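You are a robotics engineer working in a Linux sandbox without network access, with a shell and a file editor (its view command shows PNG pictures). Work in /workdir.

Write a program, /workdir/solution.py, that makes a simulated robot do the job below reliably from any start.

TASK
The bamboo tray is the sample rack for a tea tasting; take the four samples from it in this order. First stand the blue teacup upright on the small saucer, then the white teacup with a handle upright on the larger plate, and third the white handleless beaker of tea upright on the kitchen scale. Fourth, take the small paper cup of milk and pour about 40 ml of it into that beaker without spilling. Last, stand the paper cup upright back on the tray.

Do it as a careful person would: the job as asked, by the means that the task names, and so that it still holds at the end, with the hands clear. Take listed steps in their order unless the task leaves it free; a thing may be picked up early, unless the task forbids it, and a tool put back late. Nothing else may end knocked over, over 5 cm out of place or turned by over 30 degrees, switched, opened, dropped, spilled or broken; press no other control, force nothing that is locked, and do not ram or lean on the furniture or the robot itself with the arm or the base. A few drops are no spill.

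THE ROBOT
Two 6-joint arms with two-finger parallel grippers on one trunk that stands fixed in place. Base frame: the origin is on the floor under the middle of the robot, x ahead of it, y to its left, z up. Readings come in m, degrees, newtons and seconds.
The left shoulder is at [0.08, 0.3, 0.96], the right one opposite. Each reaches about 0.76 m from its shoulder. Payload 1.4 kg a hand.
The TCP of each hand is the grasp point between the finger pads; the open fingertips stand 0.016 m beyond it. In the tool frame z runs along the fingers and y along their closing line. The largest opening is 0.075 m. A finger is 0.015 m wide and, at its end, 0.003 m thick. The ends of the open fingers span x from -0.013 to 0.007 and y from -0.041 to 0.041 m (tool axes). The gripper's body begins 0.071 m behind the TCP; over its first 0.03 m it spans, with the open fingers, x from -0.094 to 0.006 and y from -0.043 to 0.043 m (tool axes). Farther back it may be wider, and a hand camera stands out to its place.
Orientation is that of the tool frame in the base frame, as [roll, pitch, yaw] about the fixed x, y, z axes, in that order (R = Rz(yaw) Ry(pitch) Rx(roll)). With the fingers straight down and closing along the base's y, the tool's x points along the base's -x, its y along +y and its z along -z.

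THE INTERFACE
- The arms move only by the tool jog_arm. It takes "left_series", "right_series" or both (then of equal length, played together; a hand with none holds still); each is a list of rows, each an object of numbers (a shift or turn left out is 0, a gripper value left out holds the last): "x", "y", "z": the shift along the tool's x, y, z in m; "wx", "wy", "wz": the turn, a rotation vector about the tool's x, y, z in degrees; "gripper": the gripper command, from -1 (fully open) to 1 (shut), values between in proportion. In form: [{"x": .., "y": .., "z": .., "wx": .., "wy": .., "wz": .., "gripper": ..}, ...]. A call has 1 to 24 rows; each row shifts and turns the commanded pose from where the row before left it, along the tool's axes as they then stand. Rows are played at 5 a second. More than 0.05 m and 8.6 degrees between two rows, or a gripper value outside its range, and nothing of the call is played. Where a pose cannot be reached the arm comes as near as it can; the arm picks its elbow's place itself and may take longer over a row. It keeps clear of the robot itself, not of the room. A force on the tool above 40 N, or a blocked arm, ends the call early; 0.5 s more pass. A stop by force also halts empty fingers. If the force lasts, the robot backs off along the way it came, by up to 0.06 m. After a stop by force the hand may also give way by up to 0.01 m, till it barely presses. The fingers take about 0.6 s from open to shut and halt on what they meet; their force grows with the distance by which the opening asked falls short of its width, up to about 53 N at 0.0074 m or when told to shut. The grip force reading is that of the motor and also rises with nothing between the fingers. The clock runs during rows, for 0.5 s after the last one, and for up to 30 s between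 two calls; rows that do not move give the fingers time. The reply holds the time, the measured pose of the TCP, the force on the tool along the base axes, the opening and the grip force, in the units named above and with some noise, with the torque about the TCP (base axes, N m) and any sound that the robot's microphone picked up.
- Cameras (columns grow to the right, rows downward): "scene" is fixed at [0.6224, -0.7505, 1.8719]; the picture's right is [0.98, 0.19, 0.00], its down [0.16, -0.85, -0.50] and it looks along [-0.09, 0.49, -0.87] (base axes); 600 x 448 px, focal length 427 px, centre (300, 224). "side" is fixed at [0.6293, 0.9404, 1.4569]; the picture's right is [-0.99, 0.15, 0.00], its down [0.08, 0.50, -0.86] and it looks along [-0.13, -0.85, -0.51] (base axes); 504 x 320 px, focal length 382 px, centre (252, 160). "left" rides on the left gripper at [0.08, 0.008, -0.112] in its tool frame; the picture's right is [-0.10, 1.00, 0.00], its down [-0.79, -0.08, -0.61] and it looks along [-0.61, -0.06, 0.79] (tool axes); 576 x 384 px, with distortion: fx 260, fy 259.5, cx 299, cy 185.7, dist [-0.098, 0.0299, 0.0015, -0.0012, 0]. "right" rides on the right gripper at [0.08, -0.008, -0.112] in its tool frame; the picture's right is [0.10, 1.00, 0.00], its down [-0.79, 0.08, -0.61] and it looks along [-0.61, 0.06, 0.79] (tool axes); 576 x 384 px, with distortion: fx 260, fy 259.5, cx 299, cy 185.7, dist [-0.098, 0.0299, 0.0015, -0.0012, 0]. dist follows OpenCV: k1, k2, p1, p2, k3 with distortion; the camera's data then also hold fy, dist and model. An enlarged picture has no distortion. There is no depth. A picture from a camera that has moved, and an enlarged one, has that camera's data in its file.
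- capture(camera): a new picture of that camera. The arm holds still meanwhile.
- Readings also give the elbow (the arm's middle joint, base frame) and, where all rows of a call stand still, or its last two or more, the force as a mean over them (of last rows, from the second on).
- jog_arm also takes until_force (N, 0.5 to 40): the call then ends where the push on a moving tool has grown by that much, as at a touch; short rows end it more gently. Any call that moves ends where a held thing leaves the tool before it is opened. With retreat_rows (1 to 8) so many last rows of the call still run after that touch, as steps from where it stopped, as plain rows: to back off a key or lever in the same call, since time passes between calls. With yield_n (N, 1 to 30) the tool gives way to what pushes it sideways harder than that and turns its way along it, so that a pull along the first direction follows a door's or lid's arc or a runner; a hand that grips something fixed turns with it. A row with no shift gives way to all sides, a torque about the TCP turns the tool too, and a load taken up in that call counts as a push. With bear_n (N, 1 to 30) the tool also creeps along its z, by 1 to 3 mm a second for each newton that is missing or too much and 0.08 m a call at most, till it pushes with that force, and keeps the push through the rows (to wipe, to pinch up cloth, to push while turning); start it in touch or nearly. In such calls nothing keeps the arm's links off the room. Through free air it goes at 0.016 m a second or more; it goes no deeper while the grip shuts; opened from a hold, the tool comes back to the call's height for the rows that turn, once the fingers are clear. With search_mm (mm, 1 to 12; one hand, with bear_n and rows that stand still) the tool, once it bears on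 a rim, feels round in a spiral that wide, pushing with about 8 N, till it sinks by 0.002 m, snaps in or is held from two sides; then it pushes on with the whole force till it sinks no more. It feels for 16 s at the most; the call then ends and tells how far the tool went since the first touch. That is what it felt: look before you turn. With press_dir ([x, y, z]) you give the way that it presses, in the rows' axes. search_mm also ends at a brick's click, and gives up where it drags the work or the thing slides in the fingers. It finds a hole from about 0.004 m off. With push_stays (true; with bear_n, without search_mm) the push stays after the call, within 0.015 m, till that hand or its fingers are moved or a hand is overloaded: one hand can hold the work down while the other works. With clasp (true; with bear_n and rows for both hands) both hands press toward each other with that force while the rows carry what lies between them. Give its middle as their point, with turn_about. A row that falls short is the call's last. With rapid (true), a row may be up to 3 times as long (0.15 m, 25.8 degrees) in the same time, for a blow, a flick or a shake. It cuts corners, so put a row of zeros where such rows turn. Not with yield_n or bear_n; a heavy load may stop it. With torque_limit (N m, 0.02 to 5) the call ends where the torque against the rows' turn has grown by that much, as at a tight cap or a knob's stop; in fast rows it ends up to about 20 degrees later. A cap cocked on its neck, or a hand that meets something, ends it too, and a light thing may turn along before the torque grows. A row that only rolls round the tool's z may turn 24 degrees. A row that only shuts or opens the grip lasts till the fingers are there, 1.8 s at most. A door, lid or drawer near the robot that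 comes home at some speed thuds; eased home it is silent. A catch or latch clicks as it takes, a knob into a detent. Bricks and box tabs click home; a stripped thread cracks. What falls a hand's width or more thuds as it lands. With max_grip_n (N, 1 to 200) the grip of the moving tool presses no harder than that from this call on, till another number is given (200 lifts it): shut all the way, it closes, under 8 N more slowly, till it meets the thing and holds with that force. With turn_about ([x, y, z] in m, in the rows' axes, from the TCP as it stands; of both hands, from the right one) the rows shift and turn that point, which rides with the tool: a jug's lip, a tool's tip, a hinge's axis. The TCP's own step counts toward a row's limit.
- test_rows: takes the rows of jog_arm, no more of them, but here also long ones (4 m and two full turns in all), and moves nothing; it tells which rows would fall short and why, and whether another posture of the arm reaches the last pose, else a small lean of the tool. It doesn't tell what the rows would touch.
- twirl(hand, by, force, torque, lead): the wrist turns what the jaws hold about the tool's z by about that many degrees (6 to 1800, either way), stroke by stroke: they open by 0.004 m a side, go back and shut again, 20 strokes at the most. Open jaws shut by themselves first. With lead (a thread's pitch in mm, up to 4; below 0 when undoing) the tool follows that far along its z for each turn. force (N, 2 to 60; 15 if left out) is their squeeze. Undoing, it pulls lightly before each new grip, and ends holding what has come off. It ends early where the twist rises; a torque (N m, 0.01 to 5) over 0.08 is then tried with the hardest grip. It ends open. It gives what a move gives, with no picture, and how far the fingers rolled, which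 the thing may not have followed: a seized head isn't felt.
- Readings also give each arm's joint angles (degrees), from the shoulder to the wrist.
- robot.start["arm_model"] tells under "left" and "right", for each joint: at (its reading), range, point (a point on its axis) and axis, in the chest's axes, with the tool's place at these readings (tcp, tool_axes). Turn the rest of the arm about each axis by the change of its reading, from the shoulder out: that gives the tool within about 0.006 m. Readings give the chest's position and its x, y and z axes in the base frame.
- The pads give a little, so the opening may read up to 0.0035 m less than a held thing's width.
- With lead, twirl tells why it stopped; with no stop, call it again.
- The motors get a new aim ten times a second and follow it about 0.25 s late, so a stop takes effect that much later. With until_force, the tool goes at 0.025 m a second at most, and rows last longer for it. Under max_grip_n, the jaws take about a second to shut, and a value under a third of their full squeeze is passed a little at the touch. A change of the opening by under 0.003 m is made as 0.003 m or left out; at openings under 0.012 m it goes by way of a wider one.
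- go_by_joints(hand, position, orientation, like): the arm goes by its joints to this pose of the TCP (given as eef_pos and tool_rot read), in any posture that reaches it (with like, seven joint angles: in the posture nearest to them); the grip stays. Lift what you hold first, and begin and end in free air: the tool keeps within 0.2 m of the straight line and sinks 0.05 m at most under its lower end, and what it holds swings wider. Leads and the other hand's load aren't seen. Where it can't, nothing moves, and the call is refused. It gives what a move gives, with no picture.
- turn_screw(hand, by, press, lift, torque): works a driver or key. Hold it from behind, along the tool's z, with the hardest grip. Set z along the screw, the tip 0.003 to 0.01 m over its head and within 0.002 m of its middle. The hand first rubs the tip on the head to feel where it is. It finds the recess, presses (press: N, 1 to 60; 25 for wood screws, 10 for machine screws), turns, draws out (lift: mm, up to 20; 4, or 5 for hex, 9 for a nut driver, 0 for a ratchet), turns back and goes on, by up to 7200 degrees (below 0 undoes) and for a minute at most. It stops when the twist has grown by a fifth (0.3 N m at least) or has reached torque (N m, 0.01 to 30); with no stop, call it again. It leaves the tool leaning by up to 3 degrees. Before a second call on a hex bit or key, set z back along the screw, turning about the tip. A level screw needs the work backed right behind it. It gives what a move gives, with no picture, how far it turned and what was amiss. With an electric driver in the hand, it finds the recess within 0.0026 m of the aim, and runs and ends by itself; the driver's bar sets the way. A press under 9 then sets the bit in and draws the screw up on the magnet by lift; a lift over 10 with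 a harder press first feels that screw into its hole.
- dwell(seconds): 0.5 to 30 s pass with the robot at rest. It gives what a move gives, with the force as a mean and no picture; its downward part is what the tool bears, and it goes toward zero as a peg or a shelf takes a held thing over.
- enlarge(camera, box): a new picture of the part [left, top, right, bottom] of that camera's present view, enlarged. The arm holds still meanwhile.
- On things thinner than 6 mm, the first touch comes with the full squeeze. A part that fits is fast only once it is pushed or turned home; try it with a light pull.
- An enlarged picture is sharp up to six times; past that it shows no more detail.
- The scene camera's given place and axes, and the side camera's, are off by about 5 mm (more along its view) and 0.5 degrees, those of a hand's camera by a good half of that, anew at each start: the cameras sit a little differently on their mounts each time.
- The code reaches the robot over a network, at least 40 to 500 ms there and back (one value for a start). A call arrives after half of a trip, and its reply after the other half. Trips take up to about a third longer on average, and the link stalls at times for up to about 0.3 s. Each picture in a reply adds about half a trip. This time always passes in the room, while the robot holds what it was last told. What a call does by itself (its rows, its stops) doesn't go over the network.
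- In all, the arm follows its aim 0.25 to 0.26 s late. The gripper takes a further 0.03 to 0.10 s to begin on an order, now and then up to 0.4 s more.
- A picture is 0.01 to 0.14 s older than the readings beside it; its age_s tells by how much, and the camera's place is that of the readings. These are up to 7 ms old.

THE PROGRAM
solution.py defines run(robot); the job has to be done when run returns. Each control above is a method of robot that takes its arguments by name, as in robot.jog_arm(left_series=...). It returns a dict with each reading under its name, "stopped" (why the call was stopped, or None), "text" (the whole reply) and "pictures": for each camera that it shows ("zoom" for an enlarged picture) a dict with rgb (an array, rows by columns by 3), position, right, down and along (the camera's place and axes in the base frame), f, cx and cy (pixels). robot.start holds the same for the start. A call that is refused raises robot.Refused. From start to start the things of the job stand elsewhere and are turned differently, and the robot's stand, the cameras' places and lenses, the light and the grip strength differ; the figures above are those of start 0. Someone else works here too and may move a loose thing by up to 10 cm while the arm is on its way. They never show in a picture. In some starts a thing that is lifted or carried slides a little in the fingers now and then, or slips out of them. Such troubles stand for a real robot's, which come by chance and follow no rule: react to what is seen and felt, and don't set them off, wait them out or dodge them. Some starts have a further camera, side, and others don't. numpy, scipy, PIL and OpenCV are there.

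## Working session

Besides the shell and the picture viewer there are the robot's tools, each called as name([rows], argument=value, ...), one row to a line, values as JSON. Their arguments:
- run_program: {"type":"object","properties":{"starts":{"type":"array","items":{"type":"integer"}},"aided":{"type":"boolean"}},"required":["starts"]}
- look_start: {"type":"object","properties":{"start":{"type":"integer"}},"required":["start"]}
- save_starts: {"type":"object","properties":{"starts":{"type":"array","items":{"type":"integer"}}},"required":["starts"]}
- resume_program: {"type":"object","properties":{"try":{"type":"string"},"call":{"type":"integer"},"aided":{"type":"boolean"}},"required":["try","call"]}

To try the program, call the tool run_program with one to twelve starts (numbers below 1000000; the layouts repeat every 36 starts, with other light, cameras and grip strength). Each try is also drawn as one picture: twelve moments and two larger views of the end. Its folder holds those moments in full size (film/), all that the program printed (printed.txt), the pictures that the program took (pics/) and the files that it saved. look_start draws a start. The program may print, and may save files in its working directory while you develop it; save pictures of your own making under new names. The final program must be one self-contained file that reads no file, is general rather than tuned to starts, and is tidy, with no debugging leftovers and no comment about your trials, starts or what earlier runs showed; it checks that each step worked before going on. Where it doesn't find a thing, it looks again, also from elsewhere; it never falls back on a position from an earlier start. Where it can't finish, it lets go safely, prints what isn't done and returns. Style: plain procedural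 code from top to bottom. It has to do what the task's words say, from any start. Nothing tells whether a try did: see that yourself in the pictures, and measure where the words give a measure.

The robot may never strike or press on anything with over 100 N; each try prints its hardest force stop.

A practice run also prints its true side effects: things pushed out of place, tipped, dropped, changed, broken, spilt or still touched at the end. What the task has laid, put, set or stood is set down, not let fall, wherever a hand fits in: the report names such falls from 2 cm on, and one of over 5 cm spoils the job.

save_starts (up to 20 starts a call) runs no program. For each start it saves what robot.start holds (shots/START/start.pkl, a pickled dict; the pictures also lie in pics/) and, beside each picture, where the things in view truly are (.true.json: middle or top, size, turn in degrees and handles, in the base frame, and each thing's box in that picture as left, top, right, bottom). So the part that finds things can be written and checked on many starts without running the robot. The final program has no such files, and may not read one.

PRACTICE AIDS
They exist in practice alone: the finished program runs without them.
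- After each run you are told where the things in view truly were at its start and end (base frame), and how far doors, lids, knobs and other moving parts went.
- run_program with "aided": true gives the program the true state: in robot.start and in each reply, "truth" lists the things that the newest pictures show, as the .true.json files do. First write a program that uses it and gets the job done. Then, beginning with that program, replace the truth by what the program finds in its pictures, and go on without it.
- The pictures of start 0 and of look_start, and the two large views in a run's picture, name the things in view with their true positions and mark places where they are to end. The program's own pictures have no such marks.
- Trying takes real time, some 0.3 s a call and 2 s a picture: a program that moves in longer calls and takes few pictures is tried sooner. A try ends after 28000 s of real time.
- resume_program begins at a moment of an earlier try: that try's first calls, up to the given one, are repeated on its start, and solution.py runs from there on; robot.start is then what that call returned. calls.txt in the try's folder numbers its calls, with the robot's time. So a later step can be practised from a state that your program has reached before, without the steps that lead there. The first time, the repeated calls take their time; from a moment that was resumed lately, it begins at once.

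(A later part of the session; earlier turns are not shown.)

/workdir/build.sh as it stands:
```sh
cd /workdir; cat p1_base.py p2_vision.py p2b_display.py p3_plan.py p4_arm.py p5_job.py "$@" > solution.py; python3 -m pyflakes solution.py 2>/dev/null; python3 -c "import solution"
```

```bash
cd /workdir && cat p5_job.py; cat dbg.py o_own.py o_move.py o_noside.py
```

```text
# ---------------------------------------------------------------- picking and placing

def pick(robot, arms, things, name, goal, pour):
    """Pinch a cup's rim with the arm that suits best, and lift it."""
    if 'teacup' in name and not lies_on(things, goal, origin(things[name])):
        zoom = enlarged(robot, robot.start['pictures']['scene'], 'scene', origin(things[name]) + .03 * UP, .09)
        things[name] = turned_to_handle(prepared(zoom), things, name)
    cost, tool, arm = min(((*plan_pinch(arm, things, name, goal, pour), arm) for arm in arms), key=lambda plan: plan[0])
    if np.isinf(cost):
        raise RuntimeError(f'there is no way to take the {name} to the {goal}')
    grip(robot, arm, .04)
    travel(robot, arm, things, over_rim(tool))
    make_sure(robot, arms, arm, things, name)
    if not align(robot, arm, things, name, .012, .7 if name == 'paper cup' else 2):
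        raise RuntimeError(f'the {name} is not in front of the hand')
    cost, tool = plan_pinch(arm, things, name, goal, pour)
    travel(robot, arm, things, over_rim(tool))
    move(robot, arm, shifted(tool, .025 * UP), .05, .003)
    if not align(robot, arm, things, name, .004):
        raise RuntimeError(f'the {name} is not under the fingers')
    move(robot, arm, tool, .04, .002)
    if pressing(arm) > .016:
        raise RuntimeError(f"the fingers have come down on the {name}'s rim")
    grip(robot, arm, 0, 25 if name == 'paper cup' else 200)
    arm['load'], arm['home'], arm['trail'] = name, things.pop(name), []
    hand = pinch_of(np.linalg.inv(pose(arm)) @ arm['home'])
    roll = axes(pose(arm)) @ axes(hand).T @ spin_about('x', -np.sign(hand[1, 3]) * HANG[name])
    rolled = frame(origin(pose(arm)), roll @ axes(hand))
    arm['hold'], arm['trim'], arm['gap'] = np.linalg.inv(rolled) @ arm['home'], .7 * nominal_trim(name), CARRY_GAP
    move(robot, arm, shifted(rolled, CARRY_GAP * UP), .03, [.006, .006, .003])
    check_hold(robot, arm)
    return arm


def step_to(robot, arm, foot):
    move(robot, arm, foot @ pinch_of(arm['hold']), .035, [.01, .01, .003])


def way_to(robot, arm, things, T):
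    """The held cup's poses on a clear way to this pose of the tool; from a tight spot it first goes back as it came."""
    while True:
        here = pose(arm)
        upright = frame(origin(here), spin(np.cross((here @ arm['hold'])[:3, 2], UP)) @ axes(here))
        cost, route = plan_route(arm, things, upright, T)
        if np.isfinite(cost):
            return np.array([*route, T]) @ np.linalg.inv(pinch_of(arm['hold']))
        if not arm['trail']:
            raise RuntimeError(f"the {arm['load']} has no clear way")
        step_to(robot, arm, arm['trail'].pop())


def carry(robot, arms, arm, things, T):
    """Take the held cup to where this pose has it, upright and so low that it would come to no harm if it slipped."""
    *feet, last = way_to(robot, arm, things, T)
    planned_gap = arm['gap']
    for step, foot in enumerate(feet):
        opening = width(arm)
        arm['trail'].append(shifted(foot, (arm['gap'] - planned_gap) * UP))
        step_to(robot, arm, arm['trail'][-1])
        if step % 4 == 0 or abs(width(arm) - opening) > .0005:
            check_hold(robot, arm)
        if step % 2 == 1 and arm['gap'] == CARRY_GAP:
            pic = fixed_picture(robot, arms, 'scene')
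            near = [name for name in FLATS if name in things and clearance({name: things[name]}, origin(foot)[None]) < .2]
            if False in [in_place(pic, things, name) for name in near]:
                arm['gap'] = HAND_GAP
    move(robot, arm, last @ pinch_of(arm['hold']), .04, .004)


def let_go(robot, arm, things):
    """Open the fingers on a standing cup and draw them out upwards."""
    grip(robot, arm, .036)
    cup = pose(arm) @ arm['hold']
    things[arm['load']] = frame(origin(cup), spin_about('z', heading_of(cup[:3, 0])))
    arm['load'], arm['trim'] = None, nominal_trim(None)
    move(robot, arm, over_rim(pose(arm)), .05)


def lower(robot, arm, tool):
    """Lower the held cup towards this pose of the tool until what lies under it bears it."""
    move(robot, arm, shifted(tool, .008 * UP), .04, .003)
    arm['trim'] = nominal_trim(None)
    move(robot, arm, tool, .025)
    for _ in range(12):
        before = origin(pose(arm))
        step = np.append(.6 * (origin(tool) - before)[:2].clip(-.003, .003), -.005)
        play(robot, arm, shifted(arm['command'], step)[None])
        here, press = origin(pose(arm)), pressing(arm)
        if before[2] - here[2] < .001 and press > (.008 if here[2] < tool[2, 3] + .006 else .018):
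            play(robot, arm, shifted(arm['command'], (press - .003) * UP)[None])
            return
        if here[2] < tool[2, 3] - .02:
            break
    raise RuntimeError(f"nothing bears the {arm['load']}")


def over_seat(robot, arms, arm, things, seat, leeway):
    """Carry the held cup to just above a seat; gives the pose in which it is to stand there."""
    cost, tool = plan_put(arm, things, arm['load'], pinch_of(arm['hold']), seat, leeway)
    if np.isinf(cost):
        raise RuntimeError(f"the {arm['load']}'s place is out of reach")
    foot = tool @ np.linalg.inv(pinch_of(arm['hold']))
    carry(robot, arms, arm, things, skimming(arm, without(things, *CUPS), tool))
    return foot


def set_down(robot, arm, things, foot):
    """Stand the held cup in this pose, however it has slid in the fingers."""
    check_hold(robot, arm)
    lower(robot, arm, foot @ pinch_of(arm['hold']))
    let_go(robot, arm, things)


def put(robot, arms, arm, things, goal):
    """Stand the held cup on its goal; the small saucer needs a close look."""
    foot = over_seat(robot, arms, arm, things, seat_of(things, goal), .7 * SEAT[goal][1])
    make_sure(robot, arms, arm, things, goal)
    if goal == 'saucer':
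        align(robot, arm, things, goal, .01)
    set_down(robot, arm, things, foot)


def put_back(robot, arms, arm, things):
    """Stand the held cup where it was taken from; a place on the tray goes along with the tray."""
    if lies_on(things, 'tray', origin(arm['home'])):
        before = origin(things['tray'])
        recognise(fixed_picture(robot, arms, 'scene'), things, ['tray'])
        arm['home'] = shifted(arm['home'], origin(things['tray']) - before)
    set_down(robot, arm, things, over_seat(robot, arms, arm, things, origin(arm['home']), .005))


def clear_away(robot, arms, arm, things, last_resort):
    """Leave an arm empty and parked, whatever it was doing; as a last resort its cup is stood right where it is."""
    if holding(arm) and last_resort:
        foot = pose(arm) @ np.linalg.inv(pinch_of(arm['hold']))
        set_down(robot, arm, things, shifted(foot, -headroom(arm, without(things, *CUPS), pose(arm)) * UP))
    elif holding(arm):
        put_back(robot, arms, arm, things)
    elif arm['load']:
        let_go(robot, arm, things)
    for _ in range(3):
        if clearance(things, apply(pose(arm), HAND[:, :3]), HAND[:, 3]) < .008:
            move(robot, arm, glide(arm, pose(arm), over_rim(pose(arm)), [.5])[0], .05)
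    park(robot, arm, things)


# ---------------------------------------------------------------- pouring

MILK = 41  # grams in 40 ml
READY_TILT = 36.


def milk_kept(tilt):
    """Millilitres that the paper cup holds at this tilt."""
    height, across = grid(np.linspace(.0045, .096, 92), np.linspace(-1, 1, 81))
    radius = np.interp(height, [0, .0965], [.026, .037])
    wet = (height - .0965) * np.cos(np.radians(tilt)) < (radius * across - .037) * np.sin(np.radians(tilt))
    return (2 * radius ** 2 * np.sqrt(1 - across ** 2) * wet).sum() * .025 * 1e3


def next_tilt(tilt, amount):
    """The tilt at which the paper cup holds so many millilitres less than at this one."""
    tilts = np.arange(90, 29, -2)
    kept = [milk_kept(tilt) for tilt in tilts]
    return np.interp(np.interp(tilt, tilts[::-1], kept[::-1]) - amount, kept, tilts)


def poured(milk):
    return milk['weights'][-1] - milk['weights'][0] if milk['weights'] else 0


def enough(milk):
    return poured(milk) >= MILK - 3


def glance(robot, arm, scale, camera):
    """What the display reads through this camera, or None."""
    display = apply(scale, DISPLAY).mean(0)
    if camera != arm['side']:
        return read_display(enlarged(robot, robot.start['pictures'][camera], camera, display, .09), scale)
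    return read_display(as_true(arm, enlarged(robot, hand_picture(robot, arm), camera, display, .07)), scale)


def weigh(robot, arm, scale, milk, cameras, pouring_now=False):
    """Note the scale's reading once it is steady; gives up if no camera shows a likely one or a pour has to stop."""
    weights = milk['weights']
    for camera in sorted(cameras, key=lambda camera: camera != milk['camera']):
        readings = []
        while len(readings) < 20:
            grams = glance(robot, arm, scale, camera)
            if grams is None or (weights and not -10 < grams - weights[-1] < 60):
                break
            if pouring_now and grams - weights[0] >= MILK - 3:
                return False
            readings.append(grams)
            if readings[-3:] == [grams] * 3:
                weights.append(grams)
                milk['camera'] = camera
                return True
            robot.dwell(seconds=.5)
    return False


def weigh_from_anywhere(robot, arms, arm, things, milk):
    """Read the scale; if the fixed cameras don't show its display, bring the hand's camera to it."""
    if weigh(robot, arm, things['scale'], milk, fixed_cameras(robot)):
        return
    for lookout in plan_lookouts(arm, things):
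        carry(robot, arms, arm, things, lookout)
        if weigh(robot, arm, things['scale'], milk, fixed_cameras(robot) + [arm['side']]):
            return
    raise RuntimeError("the scale's display can't be read")


def beside_beaker(robot, arms, arm, things):
    """Carry the paper cup to the beaker; gives the heading for pouring."""
    cost, heading = plan_pour(arm, things, pinch_of(arm['hold']))
    if np.isinf(cost):
        raise RuntimeError('the beaker is out of reach for pouring')
    carry(robot, arms, arm, things, pouring(things['beaker'], pinch_of(arm['hold']), heading, 0.))
    return heading


def tip(robot, arm, beaker, heading, tilt, within=None):
    """Tip the paper cup about its lip, from the tilt that it has to this one."""
    start = tilt_of(pose(arm) @ arm['hold'])
    tilts = np.linspace(start, tilt, int(abs(tilt - start) / 18) + 2)
    for tilt in tilts[1:]:
        move(robot, arm, pouring(beaker, pinch_of(arm['hold']), heading, tilt), .04, within if tilt == tilts[-1] else None)


def pour_milk(robot, arms, arm, things, milk):
    """Tip the paper cup by steps, each too small to pour all that is missing, until the scale shows enough."""
    tilt, first_hold = max(milk['tilt'] - 8, READY_TILT), arm['hold']
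    for _ in range(20):
        weigh_from_anywhere(robot, arms, arm, things, milk)
        if enough(milk) or tilt >= 90:
            return
        if angle_between(first_hold, arm['hold']) > 14:
            raise RuntimeError('the paper cup has turned in the fingers and needs a new grip')
        heading = beside_beaker(robot, arms, arm, things)
        try:
            tip(robot, arm, things['beaker'], heading, READY_TILT, .003)
            check_hold(robot, arm)
            make_sure(robot, arms, arm, things, 'beaker')
            align(robot, arm, things, 'beaker', .006)
            tip(robot, arm, things['beaker'], heading, READY_TILT, .003)
            while tilt < 90:
                tilt = milk['tilt'] = next_tilt(tilt, .6 * (MILK - poured(milk)))
                tip(robot, arm, things['beaker'], heading, tilt)
                if not weigh(robot, arm, things['scale'], milk, fixed_cameras(robot), True):
                    break
        finally:
            if holding(arm):
                tip(robot, arm, things['beaker'], heading, 0.)


# ---------------------------------------------------------------- the job

JOB = (('blue teacup', 'saucer'), ('white teacup', 'plate'), ('beaker', 'scale'), ('paper cup', 'tray'))


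def stands_on(things, name, goal):
    return (name in things and goal in things
            and apart(things[name], frame(seat_of(things, goal))) < SEAT[goal][1] + .006)


def run(robot):
    arms = [new_arm(robot, side) for side in ('left', 'right')]
    things, milk, undone = {}, {'weights': [], 'tilt': 0, 'camera': None}, JOB
    for turn in range(15):
        try:
            for arm in arms:
                if turn:
                    clear_away(robot, arms, arm, things, turn > 12)
                else:
                    wake(robot, arm)
            lost = survey(robot, arms, things, CUPS + tuple(goal for _, goal in undone))
            undone = [(name, goal) for name, goal in JOB
                      if not stands_on(things, name, goal) or (name == 'paper cup' and not enough(milk))]
            if not undone or turn > 10:
                break
            name, goal = undone[0]
            if name in lost or goal in lost:
                raise RuntimeError('not to be seen: ' + ', '.join(lost))
            pour = name == 'paper cup' and not enough(milk)
            arm = pick(robot, arms, things, name, goal, pour)
            if pour:
                pour_milk(robot, arms, arm, things, milk)
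            put(robot, arms, arm, things, goal)
        except (RuntimeError, robot.Refused) as trouble:
            print(f'Interrupted: {trouble}.')
    print(f'The scale gained {poured(milk)} g of milk.')
    for name, goal in undone:
        if not stands_on(things, name, goal):
            print(f'Not done: the {name} is not in its place on the {goal}.')
    if not enough(milk):
        print('Not done: the beaker has less than 40 ml of milk.')

# ================= debugging =================
import sys, time as _time, pickle as _pickle
np.set_printoptions(suppress=True, linewidth=200)
DBG={'n':0,'truth':{},'robot':None,'tag':''}
def _truth(reply):
    cups=[]
    for t in reply.get('truth',[]):
        if 'foot_top_z' not in t: continue
        c=np.array(t['centre'][:2]+[t['foot_top_z'][0]]); k=t['name']
        if k=='teacup':
            a=np.radians(t['yaw']); c[:2]-=.013*np.array([np.cos(a),np.sin(a)]); cups.append((c,t['tilt'],t['yaw'])); continue
        k={'side plate':'plate','china beaker':'beaker','kitchen scale':'scale','small paper cup':'paper cup','bamboo tray':'tray'}.get(k,k)
        old=DBG['truth'].get(k)
        DBG['truth'][k]=(c,t['tilt'],t['yaw'],np.array(t['centre']))
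        if old is not None and k in THINGS and k!=DBG.get('held') and np.linalg.norm(old[0]-c)>.008: _say('  TRUTH MOVED',k,_mm(c-old[0]))
    if len(cups)==2:
        for k,c in zip(('blue teacup','white teacup'),cups):
            old=DBG['truth'].get(k); DBG['truth'][k]=c
            if old is not None and k!=DBG.get('held') and np.linalg.norm(old[0]-c[0])>.008: _say('  TRUTH MOVED',k,_mm(c[0]-old[0]))
class _Robot:
    def __init__(s,r): s.r=r; s.start=dict(r.start,pictures={k:v for k,v in r.start['pictures'].items() if k!='side' or not DBG.get('noside')}); s.Refused=r.Refused; s.n=0; s.t=0; _truth(r.start)
    def __getattr__(s,k):
        f=getattr(s.r,k)
        def g(**kw):
            s.n+=1; r=f(**kw); s.t=r.get('t',s.t); _truth(r)
            if r.get('stopped') or r.get('heard'): _say('  !!',k,str(r.get('stopped'))[:70],r.get('heard'))
            return r
        return g
def _log(*a):
    with open('log.txt','a') as f: print(f"[{DBG['robot'].n} {DBG['robot'].t:.0f}s]",*a,file=f)
def _say(*a): _log(*a); print(f"[{DBG['robot'].n}]",*a)
def overlay(pic,items,tag=''):
    im=cv2.resize(pic['rgb'][:,:,::-1],None,fx=1.5,fy=1.5,interpolation=cv2.INTER_CUBIC)
    if 'clear' in pic:
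        m=cv2.resize(pic['clear'].astype(np.uint8),im.shape[1::-1],interpolation=cv2.INTER_NEAREST)
        im[cv2.morphologyEx(m,cv2.MORPH_GRADIENT,np.ones((2,2),np.uint8))>0]=(0,200,0)
    for name,T in items:
        px,_=drawn(pic,T,*outline(name,eye_of(pic,T)))
        if 'teacup' in name: px=np.vstack([px,project(pic,apply(T,HANDLE))])
        for u in (px+.5)*1.5-.5:
            if abs(u).max()<5000: cv2.circle(im,tuple((u*16).astype(int)),18,(0,0,255),-1,cv2.LINE_AA,4)
    if 'dist' in pic: im=im[::-1,::-1].copy()
    DBG['n']+=1
    cv2.putText(im,f"{DBG['n']} {tag}",(5,25),0,.8,(0,255,255),2)
    cv2.imwrite(f"ov{DBG['n']:03d}.jpg",im)
def _mm(v): return (np.asarray(v)*1000).round().astype(int)
def _wrap(name,after=None,before=None):
    f=globals()[name]
    def g(*a,**k):
        if before: before(*a,**k)
        r=f(*a,**k)
        if after: after(r,*a,**k)
        return r
    globals()[name]=g
def _refine(r,pic,name,*a): DBG['fit']=r; DBG.setdefault('fits',[]).append(r)
_wrap('refine',_refine)
def _sight(r,pic,name,T,*a):
    F,q,seen=max(DBG['fits'][-5:],key=lambda f:f[1]+9*(f[0] is r)); DBG['fits']=[]; overlay(pic,[(name,F)],f'{name} q{q:.2f} s{seen:.2f}')
    _log(f'  sight ov{DBG["n"]}',name,'d',_mm(origin(F)-origin(T)),'tilt',np.degrees(np.cross(UP,F[:3,2]))[:2].round(1),f'q{q:.2f} s{seen:.2f}','' if r is not None else 'REJECTED')
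    if 1:
        _pickle.dump(({k:v for k,v in pic.items() if k!='features'},name,T,a,r,DBG['truth'].get(name)),open(f'sight{DBG["n"]:03d}.pkl','wb'))
    if r is None: print('rejected',name,DBG['n'])
_wrap('sight',_sight)
_wrap('align',lambda r,robot,arm,*a:_log('  shift',_mm(arm['shift']),'lean',np.degrees(turn_of(arm['lean'])).round(1)))
_wrap('calibrate_mount',lambda r,robot,arm:_log('mount',_mm(arm['mount'])))
def _rec(r,pic,things,names,*a):
    if r: print('lost',r,DBG['n']+1)
    overlay(pic,list(things.items()),'survey')
    _log(f'survey ov{DBG["n"]} lost',r,*[f"{k[:5]}{_mm(origin(T)-DBG['truth'][k][0])[:2]}" if k in DBG['truth'] else f"{k[:5]}{_mm(origin(T))[:2]}" for k,T in things.items()])
_wrap('recognise',_rec)
def _hand(r,pic,things,name): overlay(pic,[(name,r)],'handle'); _log(f'handle ov{DBG["n"]}',round(heading_of(r[:3,0])),DBG['truth'].get(name,[0,0,0])[2])
_wrap('turned_to_handle',_hand)
def _inplace(r,pic,things,name):
    if r is not True:
        overlay(pic,[(name,DBG['fit'][0])],'in place'); (_say if r is False else _log)(f'  in_place ov{DBG["n"]}',name,r,'q%.2f s%.2f'%DBG['fit'][1:],_mm(origin(DBG['fit'][0])-origin(things[name])))
_wrap('in_place',_inplace)
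def _move(r,robot,arm,T,*a):
    if arm['load'] and sys._getframe(2).f_code.co_name=='step_to': _log('   step',_mm(origin(T@arm['hold'])),'miss',_mm(origin(pose(arm))-origin(T)),f'w{width(arm)*1000:.1f}')
_wrap('move',_move)
def _play(r,robot,arm,c):
    if arm['load']: DBG.setdefault('z',[]).append(int((pose(arm)@arm['hold'])[2,3]*1000))
_wrap('play',_play)
_wrap('carry',lambda *a:_log('  z',*DBG.pop('z',[])),lambda *a:DBG.pop('z',0))
def _state(arm):
    lag=origin(read_pose(arm))-origin(arm['command']); z=pose(arm)[:3,2]
    s=f"{arm['side'][0]} room {joint_room(arm,arm['command'])*1000:.0f} p{_mm(origin(pose(arm)))} pitch {np.degrees(np.arcsin(-z[2])):.0f} lag{_mm(lag)} r{np.degrees(turn_of(axes(read_pose(arm))@axes(arm['command']).T)).round(1)} w{width(arm)*1000:.1f}"
    if arm['load']:
        c=pose(arm)@arm['hold']; s+=f" cup{_mm(origin(c))} tilt {tilt_of(c):.1f}"
        if arm['load'] in DBG['truth']: t=DBG['truth'][arm['load']]; s+=f" true{_mm(t[0])} {t[1]}"
    return s
_wrap('check_hold',lambda r,robot,arm:_log(' hold',_state(arm)))
_wrap('lower',lambda r,robot,arm,tool:_log(' lowered miss',_mm(origin(pose(arm))-origin(tool)),_state(arm)))
_wrap('grip',lambda r,robot,arm,o,*a:_log(' shut',_state(arm)) if o==0 else 0)
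_wrap('pick',before=lambda robot,arms,things,name,*a:_log('PICK',name))
_wrap('grip',lambda r,robot,arm,o,*a:DBG.update(held=DBG.get('target')) if o==0 else 0)
_wrap('pick',before=lambda robot,arms,things,name,*a:DBG.update(target=name,held=None))
_wrap('glance',lambda r,robot,arm,scale,camera:_log('  glance',camera,r))
def _tip(r,robot,arm,beaker,heading,tilt,*a):
    c=pose(arm)@arm['hold']; a=c[:3,2]; d=unit(a*(a@UP)-UP) if tilt>5 else 0*a; lip=origin(c)+.0965*a+.039*d; s=''
    if 'paper cup' in DBG['truth']: s=f"true lip{_mm(lip+DBG['truth']['paper cup'][3]-origin(c)-.048*a-DBG['truth']['beaker'][0]-.0775*UP)} {DBG['truth']['paper cup'][1]}"
    _log(f' tip {tilt:.1f} is {tilt_of(c):.1f} w{width(arm)*1000:.1f} room {joint_room(arm,arm["command"])*1000:.0f} lip{_mm(lip-origin(beaker)-.0775*UP)}',s)
_wrap('tip',_tip)
_wrap('plan_lookouts',lambda r,*a:_log('LOOKOUTS',len(r)))
def _wake(r,robot,arm):
    if DBG.get('empty'): grip(robot,arm,0,25); _say('EMPTY',width(arm)); grip(robot,arm,0); _say('EMPTY',width(arm)); grip(robot,arm,.04)
_wrap('wake',_wake)
_wrap('put',before=lambda robot,arms,arm,things,goal:_log('PUT',goal))
_wrap('put_back',before=lambda *a:_say('PUT BACK'))
_run=run
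def run(robot):
    DBG['robot']=_Robot(robot); t0=_time.time()
    try: _run(DBG['robot'])
    finally:
        T=DBG['truth']; _say('END real',round(_time.time()-t0),*[f"{a[:5]}{_mm(T[a][0]-T[b][0])} t{T[a][1]}" for a,b in JOB if a in T and b in T])
# fixed cameras can't read the display; the scene camera misses a flat thing in the first survey
_g=glance
def glance(robot,arm,scale,camera): return _g(robot,arm,scale,camera) if camera==arm['side'] else None
_rc=recognise
def recognise(pic,things,names,*a):
    first=not things; lost=_rc(pic,things,names,*a)
    if first:
        for n in ('scale','saucer'): things.pop(n); lost.append(n)
    return lost
# mimic a moved thing by spoiling the program's belief once a step
def _rad(n): return {'scale':.11}.get(n) or PROFILE[n][-1][0]
def _spoil(robot,arms,things,name,goal,pour):
    g=DBG.setdefault('rng',np.random.default_rng(int(abs(robot.start['pictures']['scene']['position'][0])*1e4)))
    if name in DBG.setdefault('spoilt',[]): return
    DBG['spoilt'].append(name); n=name if g.random()<.4 else 'beaker' if pour else goal
    if n=='tray': return
    for _ in range(2000):
        d=g.uniform(.03,.1)*spin_about('z',g.uniform(0,360))[0]; T=shifted(things[n],d); p=origin(T)
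        if p[0]<.33+_rad(n)*.8 or p[0]>.72 or p[1]>.62-_rad(n): continue
        if n==name:
            if not lies_on(things,'tray',p,.045) or any(apart(T,things[k])<_rad(k)+_rad(n)+.02 for k in CUPS if k!=n): continue
        elif n=='beaker':
            if not lies_on(things,'scale',p,.04): continue
        elif clearance({k:things[k] for k in FLATS if k!=n},(p*[1,1,0]+.911*UP)[None])<_rad(n)+.005: continue
        things[n]=T; _say('SPOILT',n,_mm(d)); return
_wrap('pick',before=_spoil)
DBG['noside']=True
```

```bash
cd /workdir && echo "DBG['empty']=True" > o_empty.py && sh build.sh dbg.py o_own.py o_empty.py && tail -3 solution.py
```

```text
        for n in ('scale','saucer'): things.pop(n); lost.append(n)
    return lost
DBG['empty']=True
```

run_program(starts=[109,114,108], aided=true)

```text
start 109: the program ran to its end; ended at 2685 s after 1991 calls; force stops 0; side effects: none; picture: runs/021_start109/film.png
truly, at the start (base frame, m): teacup middle [0.5, -0.022, 0.947], turned -90.0 degrees; saucer middle [0.431, -0.273, 0.918], turned 178.0 degrees; teacup middle [0.65, -0.022, 0.947], turned -90.0 degrees; side plate middle [0.725, -0.29, 0.92], turned -145.0 degrees; china beaker middle [0.65, 0.16, 0.955], turned 90.0 degrees; kitchen scale middle [0.731, 0.434, 0.919], turned 124.0 degrees; small paper cup middle [0.5, 0.16, 0.965], turned 90.0 degrees; bamboo tray middle [0.58, 0.07, 0.918], turned 90.0 degrees; left crockery cupboard door middle [0.427, 0.354, 0.51], turned to 0.0 degrees (shut 0.0, open 108.0); right crockery cupboard door middle [0.427, -0.094, 0.51], turned to 0.0 degrees (shut 0.0, open 108.0)
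truly, at the end (base frame, m): teacup middle [0.43, -0.284, 0.945], turned -103.0 degrees; saucer middle [0.431, -0.273, 0.918], turned 178.0 degrees; teacup middle [0.707, -0.305, 0.947], turned -106.0 degrees; side plate middle [0.725, -0.29, 0.92], turned -145.0 degrees; china beaker middle [0.688, 0.417, 0.967], turned 127.0 degrees; kitchen scale middle [0.731, 0.434, 0.919], turned 124.0 degrees; small paper cup middle [0.531, 0.154, 0.965], turned 81.0 degrees; bamboo tray middle [0.58, 0.07, 0.918], turned 90.0 degrees; kettle switch middle [0.601, -0.717, 0.948], turned to 0.0 degrees (shut 0.0, open 14.0)
truly, parts that move: left crockery cupboard door turns from 0 (shut) to 108 (open) degrees: 0 at the start, 0 to 0 on the way, 0 at the end; right crockery cupboard door turns from 0 (shut) to 108 (open) degrees: 0 at the start, 0 to 0 on the way, 0 at the end; kettle lid turns from 0 (shut) to 82 (open) degrees: -0 at the start, -0 to -0 on the way, -0 at the end; kitchen scale tare button slides from 0 (shut) to 2 (open) mm: -0 at the start, -0 to -0 on the way, -0 at the end; kettle switch turns from 0 (shut) to 14 (open) degrees: 0 at the start, 0 to 0 on the way, 0 at the end
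[9] EMPTY 0.0
[10] EMPTY 0.0
[20] EMPTY 0.0
[21] EMPTY 0.0
[46]   TRUTH MOVED blue teacup [ 6  2 -5]
Interrupted: the beaker is out of reach for pouring.
[329] PUT BACK
Interrupted: the beaker is out of reach for pouring.
[603] PUT BACK
Interrupted: the beaker is out of reach for pouring.
[741] PUT BACK
Interrupted: the beaker is out of reach for pouring.
[1187] PUT BACK
Interrupted: the left arm stopped short: out of reach.
[1379] PUT BACK
Interrupted: the beaker is out of reach for pouring.
[1518] PUT BACK
Interrupted: the beaker is out of reach for pouring.
[1771] PUT BACK
Interrupted: the beaker is out of reach for pouring.
[1929] PUT BACK
The scale gained 0 g of milk.
Not done: the beaker has less than 40 ml of milk.
[1991] END real 5638 blue [2 2 4] t0 white[-14  -3   6] t0 beake[-43 -17  18] t0 paper[-49  84   6] t0

start 114: the program ran to its end; ended at 1662 s after 1371 calls; force stops 0; side effects: none; picture: runs/021_start114/film.png
truly, at the start (base frame, m): teacup middle [0.5, -0.022, 0.947], turned -90.0 degrees; saucer middle [0.479, -0.259, 0.918], turned -51.0 degrees; teacup middle [0.65, -0.022, 0.947], turned -90.0 degrees; side plate middle [0.699, -0.392, 0.92], turned -103.0 degrees; china beaker middle [0.65, 0.16, 0.955], turned 90.0 degrees; kitchen scale middle [0.502, 0.429, 0.919], turned 89.0 degrees; small paper cup middle [0.5, 0.16, 0.965], turned 90.0 degrees; bamboo tray middle [0.58, 0.07, 0.918], turned 90.0 degrees; kitchen scale tare button middle [0.589, 0.482, 0.929], slid to -0.0 (shut 0.0, open 0.002); left crockery cupboard door middle [0.427, 0.354, 0.51], turned to 0.0 degrees (shut 0.0, open 108.0); right crockery cupboard door middle [0.427, -0.094, 0.51], turned to 0.0 degrees (shut 0.0, open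 108.0)
truly, at the end (base frame, m): teacup middle [0.478, -0.27, 0.945], turned -98.0 degrees; saucer middle [0.479, -0.259, 0.918], turned -51.0 degrees; teacup middle [0.696, -0.402, 0.947], turned -132.0 degrees; side plate middle [0.699, -0.392, 0.92], turned -103.0 degrees; china beaker middle [0.486, 0.423, 0.967], turned 124.0 degrees; kitchen scale middle [0.502, 0.429, 0.919], turned 89.0 degrees; small paper cup middle [0.592, 0.082, 0.965], turned 72.0 degrees; bamboo tray middle [0.58, 0.07, 0.918], turned 90.0 degrees; kitchen scale tare button middle [0.589, 0.482, 0.929], slid to -0.0 (shut 0.0, open 0.002)
truly, parts that move: kitchen scale tare button slides from 0 (shut) to 2 (open) mm: -0 at the start, -0 to -0 on the way, -0 at the end; left crockery cupboard door turns from 0 (shut) to 108 (open) degrees: 0 at the start, 0 to 0 on the way, 0 at the end; right crockery cupboard door turns from 0 (shut) to 108 (open) degrees: 0 at the start, 0 to 0 on the way, 0 at the end; kettle lid turns from 0 (shut) to 82 (open) degrees: -0 at the start, -0 to -0 on the way, -0 at the end
[9] EMPTY 0.0007
[10] EMPTY 0.0007
[20] EMPTY 0.0
[21] EMPTY 0.0
[41]   TRUTH MOVED blue teacup [ 9  3 -2]
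[205]   in_place ov31 beaker False q0.86 s0.40 [-5 14  0]
Interrupted: the beaker may have been moved.
Interrupted: the paper cup has no clear way.
[666] PUT BACK
The scale gained 44 g of milk.
[1371] END real 3753 blue [1 2 4] t0 white[6 0 6] t0 beake[-16  -6  18] t0 paper[12 12  6] t0

start 108: the program ran to its end; ended at 2740 s after 2709 calls; force stops 0; side effects: small cup was dropped, not set down; picture: runs/021_start108/film.png
truly, at the start (base frame, m): teacup middle [0.5, -0.122, 0.947], turned -90.0 degrees; saucer middle [0.44, -0.416, 0.918], turned -84.0 degrees; teacup middle [0.65, -0.122, 0.947], turned -90.0 degrees; side plate middle [0.666, -0.452, 0.92], turned 138.0 degrees; china beaker middle [0.65, 0.06, 0.955], turned 90.0 degrees; kitchen scale middle [0.654, 0.374, 0.919], turned -4.0 degrees; small paper cup middle [0.5, 0.06, 0.965], turned 90.0 degrees; bamboo tray middle [0.58, -0.03, 0.918], turned 90.0 degrees; left crockery cupboard door middle [0.427, 0.254, 0.51], turned to 0.0 degrees (shut 0.0, open 108.0); kitchen scale tare button middle [0.703, 0.284, 0.929], slid to -0.0 (shut 0.0, open 0.002); right crockery cupboard door middle [0.427, -0.194, 0.51], turned to 0.0 degrees (shut 0.0, open 108.0)
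truly, at the end (base frame, m): teacup middle [0.433, -0.423, 0.945], turned -115.0 degrees; saucer middle [0.44, -0.416, 0.918], turned -84.0 degrees; teacup middle [0.67, -0.45, 0.947], turned -107.0 degrees; side plate middle [0.666, -0.452, 0.92], turned 138.0 degrees; china beaker middle [0.644, 0.389, 0.967], turned 119.0 degrees; kitchen scale middle [0.654, 0.374, 0.919], turned -4.0 degrees; small paper cup middle [0.619, 0.098, 0.965], turned 83.0 degrees; bamboo tray middle [0.58, -0.03, 0.918], turned 90.0 degrees; flask cup middle [0.858, 0.08, 1.142], turned -90.0 degrees; kitchen scale tare button middle [0.703, 0.284, 0.929], slid to -0.0 (shut 0.0, open 0.002); vacuum flask middle [0.858, 0.08, 1.036], turned -90.0 degrees; tea box middle [0.838, -0.12, 0.949], turned -90.0 degrees
truly, parts that move: left crockery cupboard door turns from 0 (shut) to 108 (open) degrees: 0 at the start, 0 to 0 on the way, 0 at the end; kitchen scale tare button slides from 0 (shut) to 2 (open) mm: -0 at the start, -0 to -0 on the way, -0 at the end; right crockery cupboard door turns from 0 (shut) to 108 (open) degrees: 0 at the start, 0 to 0 on the way, 0 at the end; kettle lid turns from 0 (shut) to 82 (open) degrees: -0 at the start, -0 to -0 on the way, -0 at the end; kettle switch turns from 0 (shut) to 14 (open) degrees: 0 at the start, 0 to 0 on the way, 0 at the end
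[9] EMPTY 0.0
[10] EMPTY 0.0
[20] EMPTY 0.0
[21] EMPTY 0.0
Interrupted: the beaker is out of reach for pouring.
[707] PUT BACK
Interrupted: the beaker is out of reach for pouring.
[1202] PUT BACK
[1551]   in_place ov187 tray False q0.82 s0.70 [ 10 -10 -10]
Interrupted: the paper cup has no clear way.
[1708] PUT BACK
Interrupted: the left arm stopped short: out of reach.
[1946] PUT BACK
solution.py:544: RuntimeWarning: invalid value encountered in arcsin
  angles = np.degrees([np.pi / 2 - upper, upper - fore + .24, fore - hand - .24, np.arcsin(sideways), roll])
[2330]   in_place ov265 tray False q0.93 s0.68 [10 -7 -9]
Interrupted: the left arm stopped short: out of reach.
[2655] PUT BACK
rejected paper cup 306
Interrupted: the left arm has no clear way.
Interrupted: the left arm has no clear way.
Interrupted: the left arm has no clear way.
Interrupted: the left arm has no clear way.
Interrupted: the left arm has no clear way.
Interrupted: the left arm has no clear way.
Interrupted: the left arm has no clear way.
The scale gained 35 g of milk.
Not done: the paper cup is not in its place on the tray.
Not done: the beaker has less than 40 ml of milk.
[2709] END real 6495 blue [-2  5  4] t0 white[ 8 14  6] t0 beake[-10  15  18] t0 paper[ 39 128   6] t0
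```

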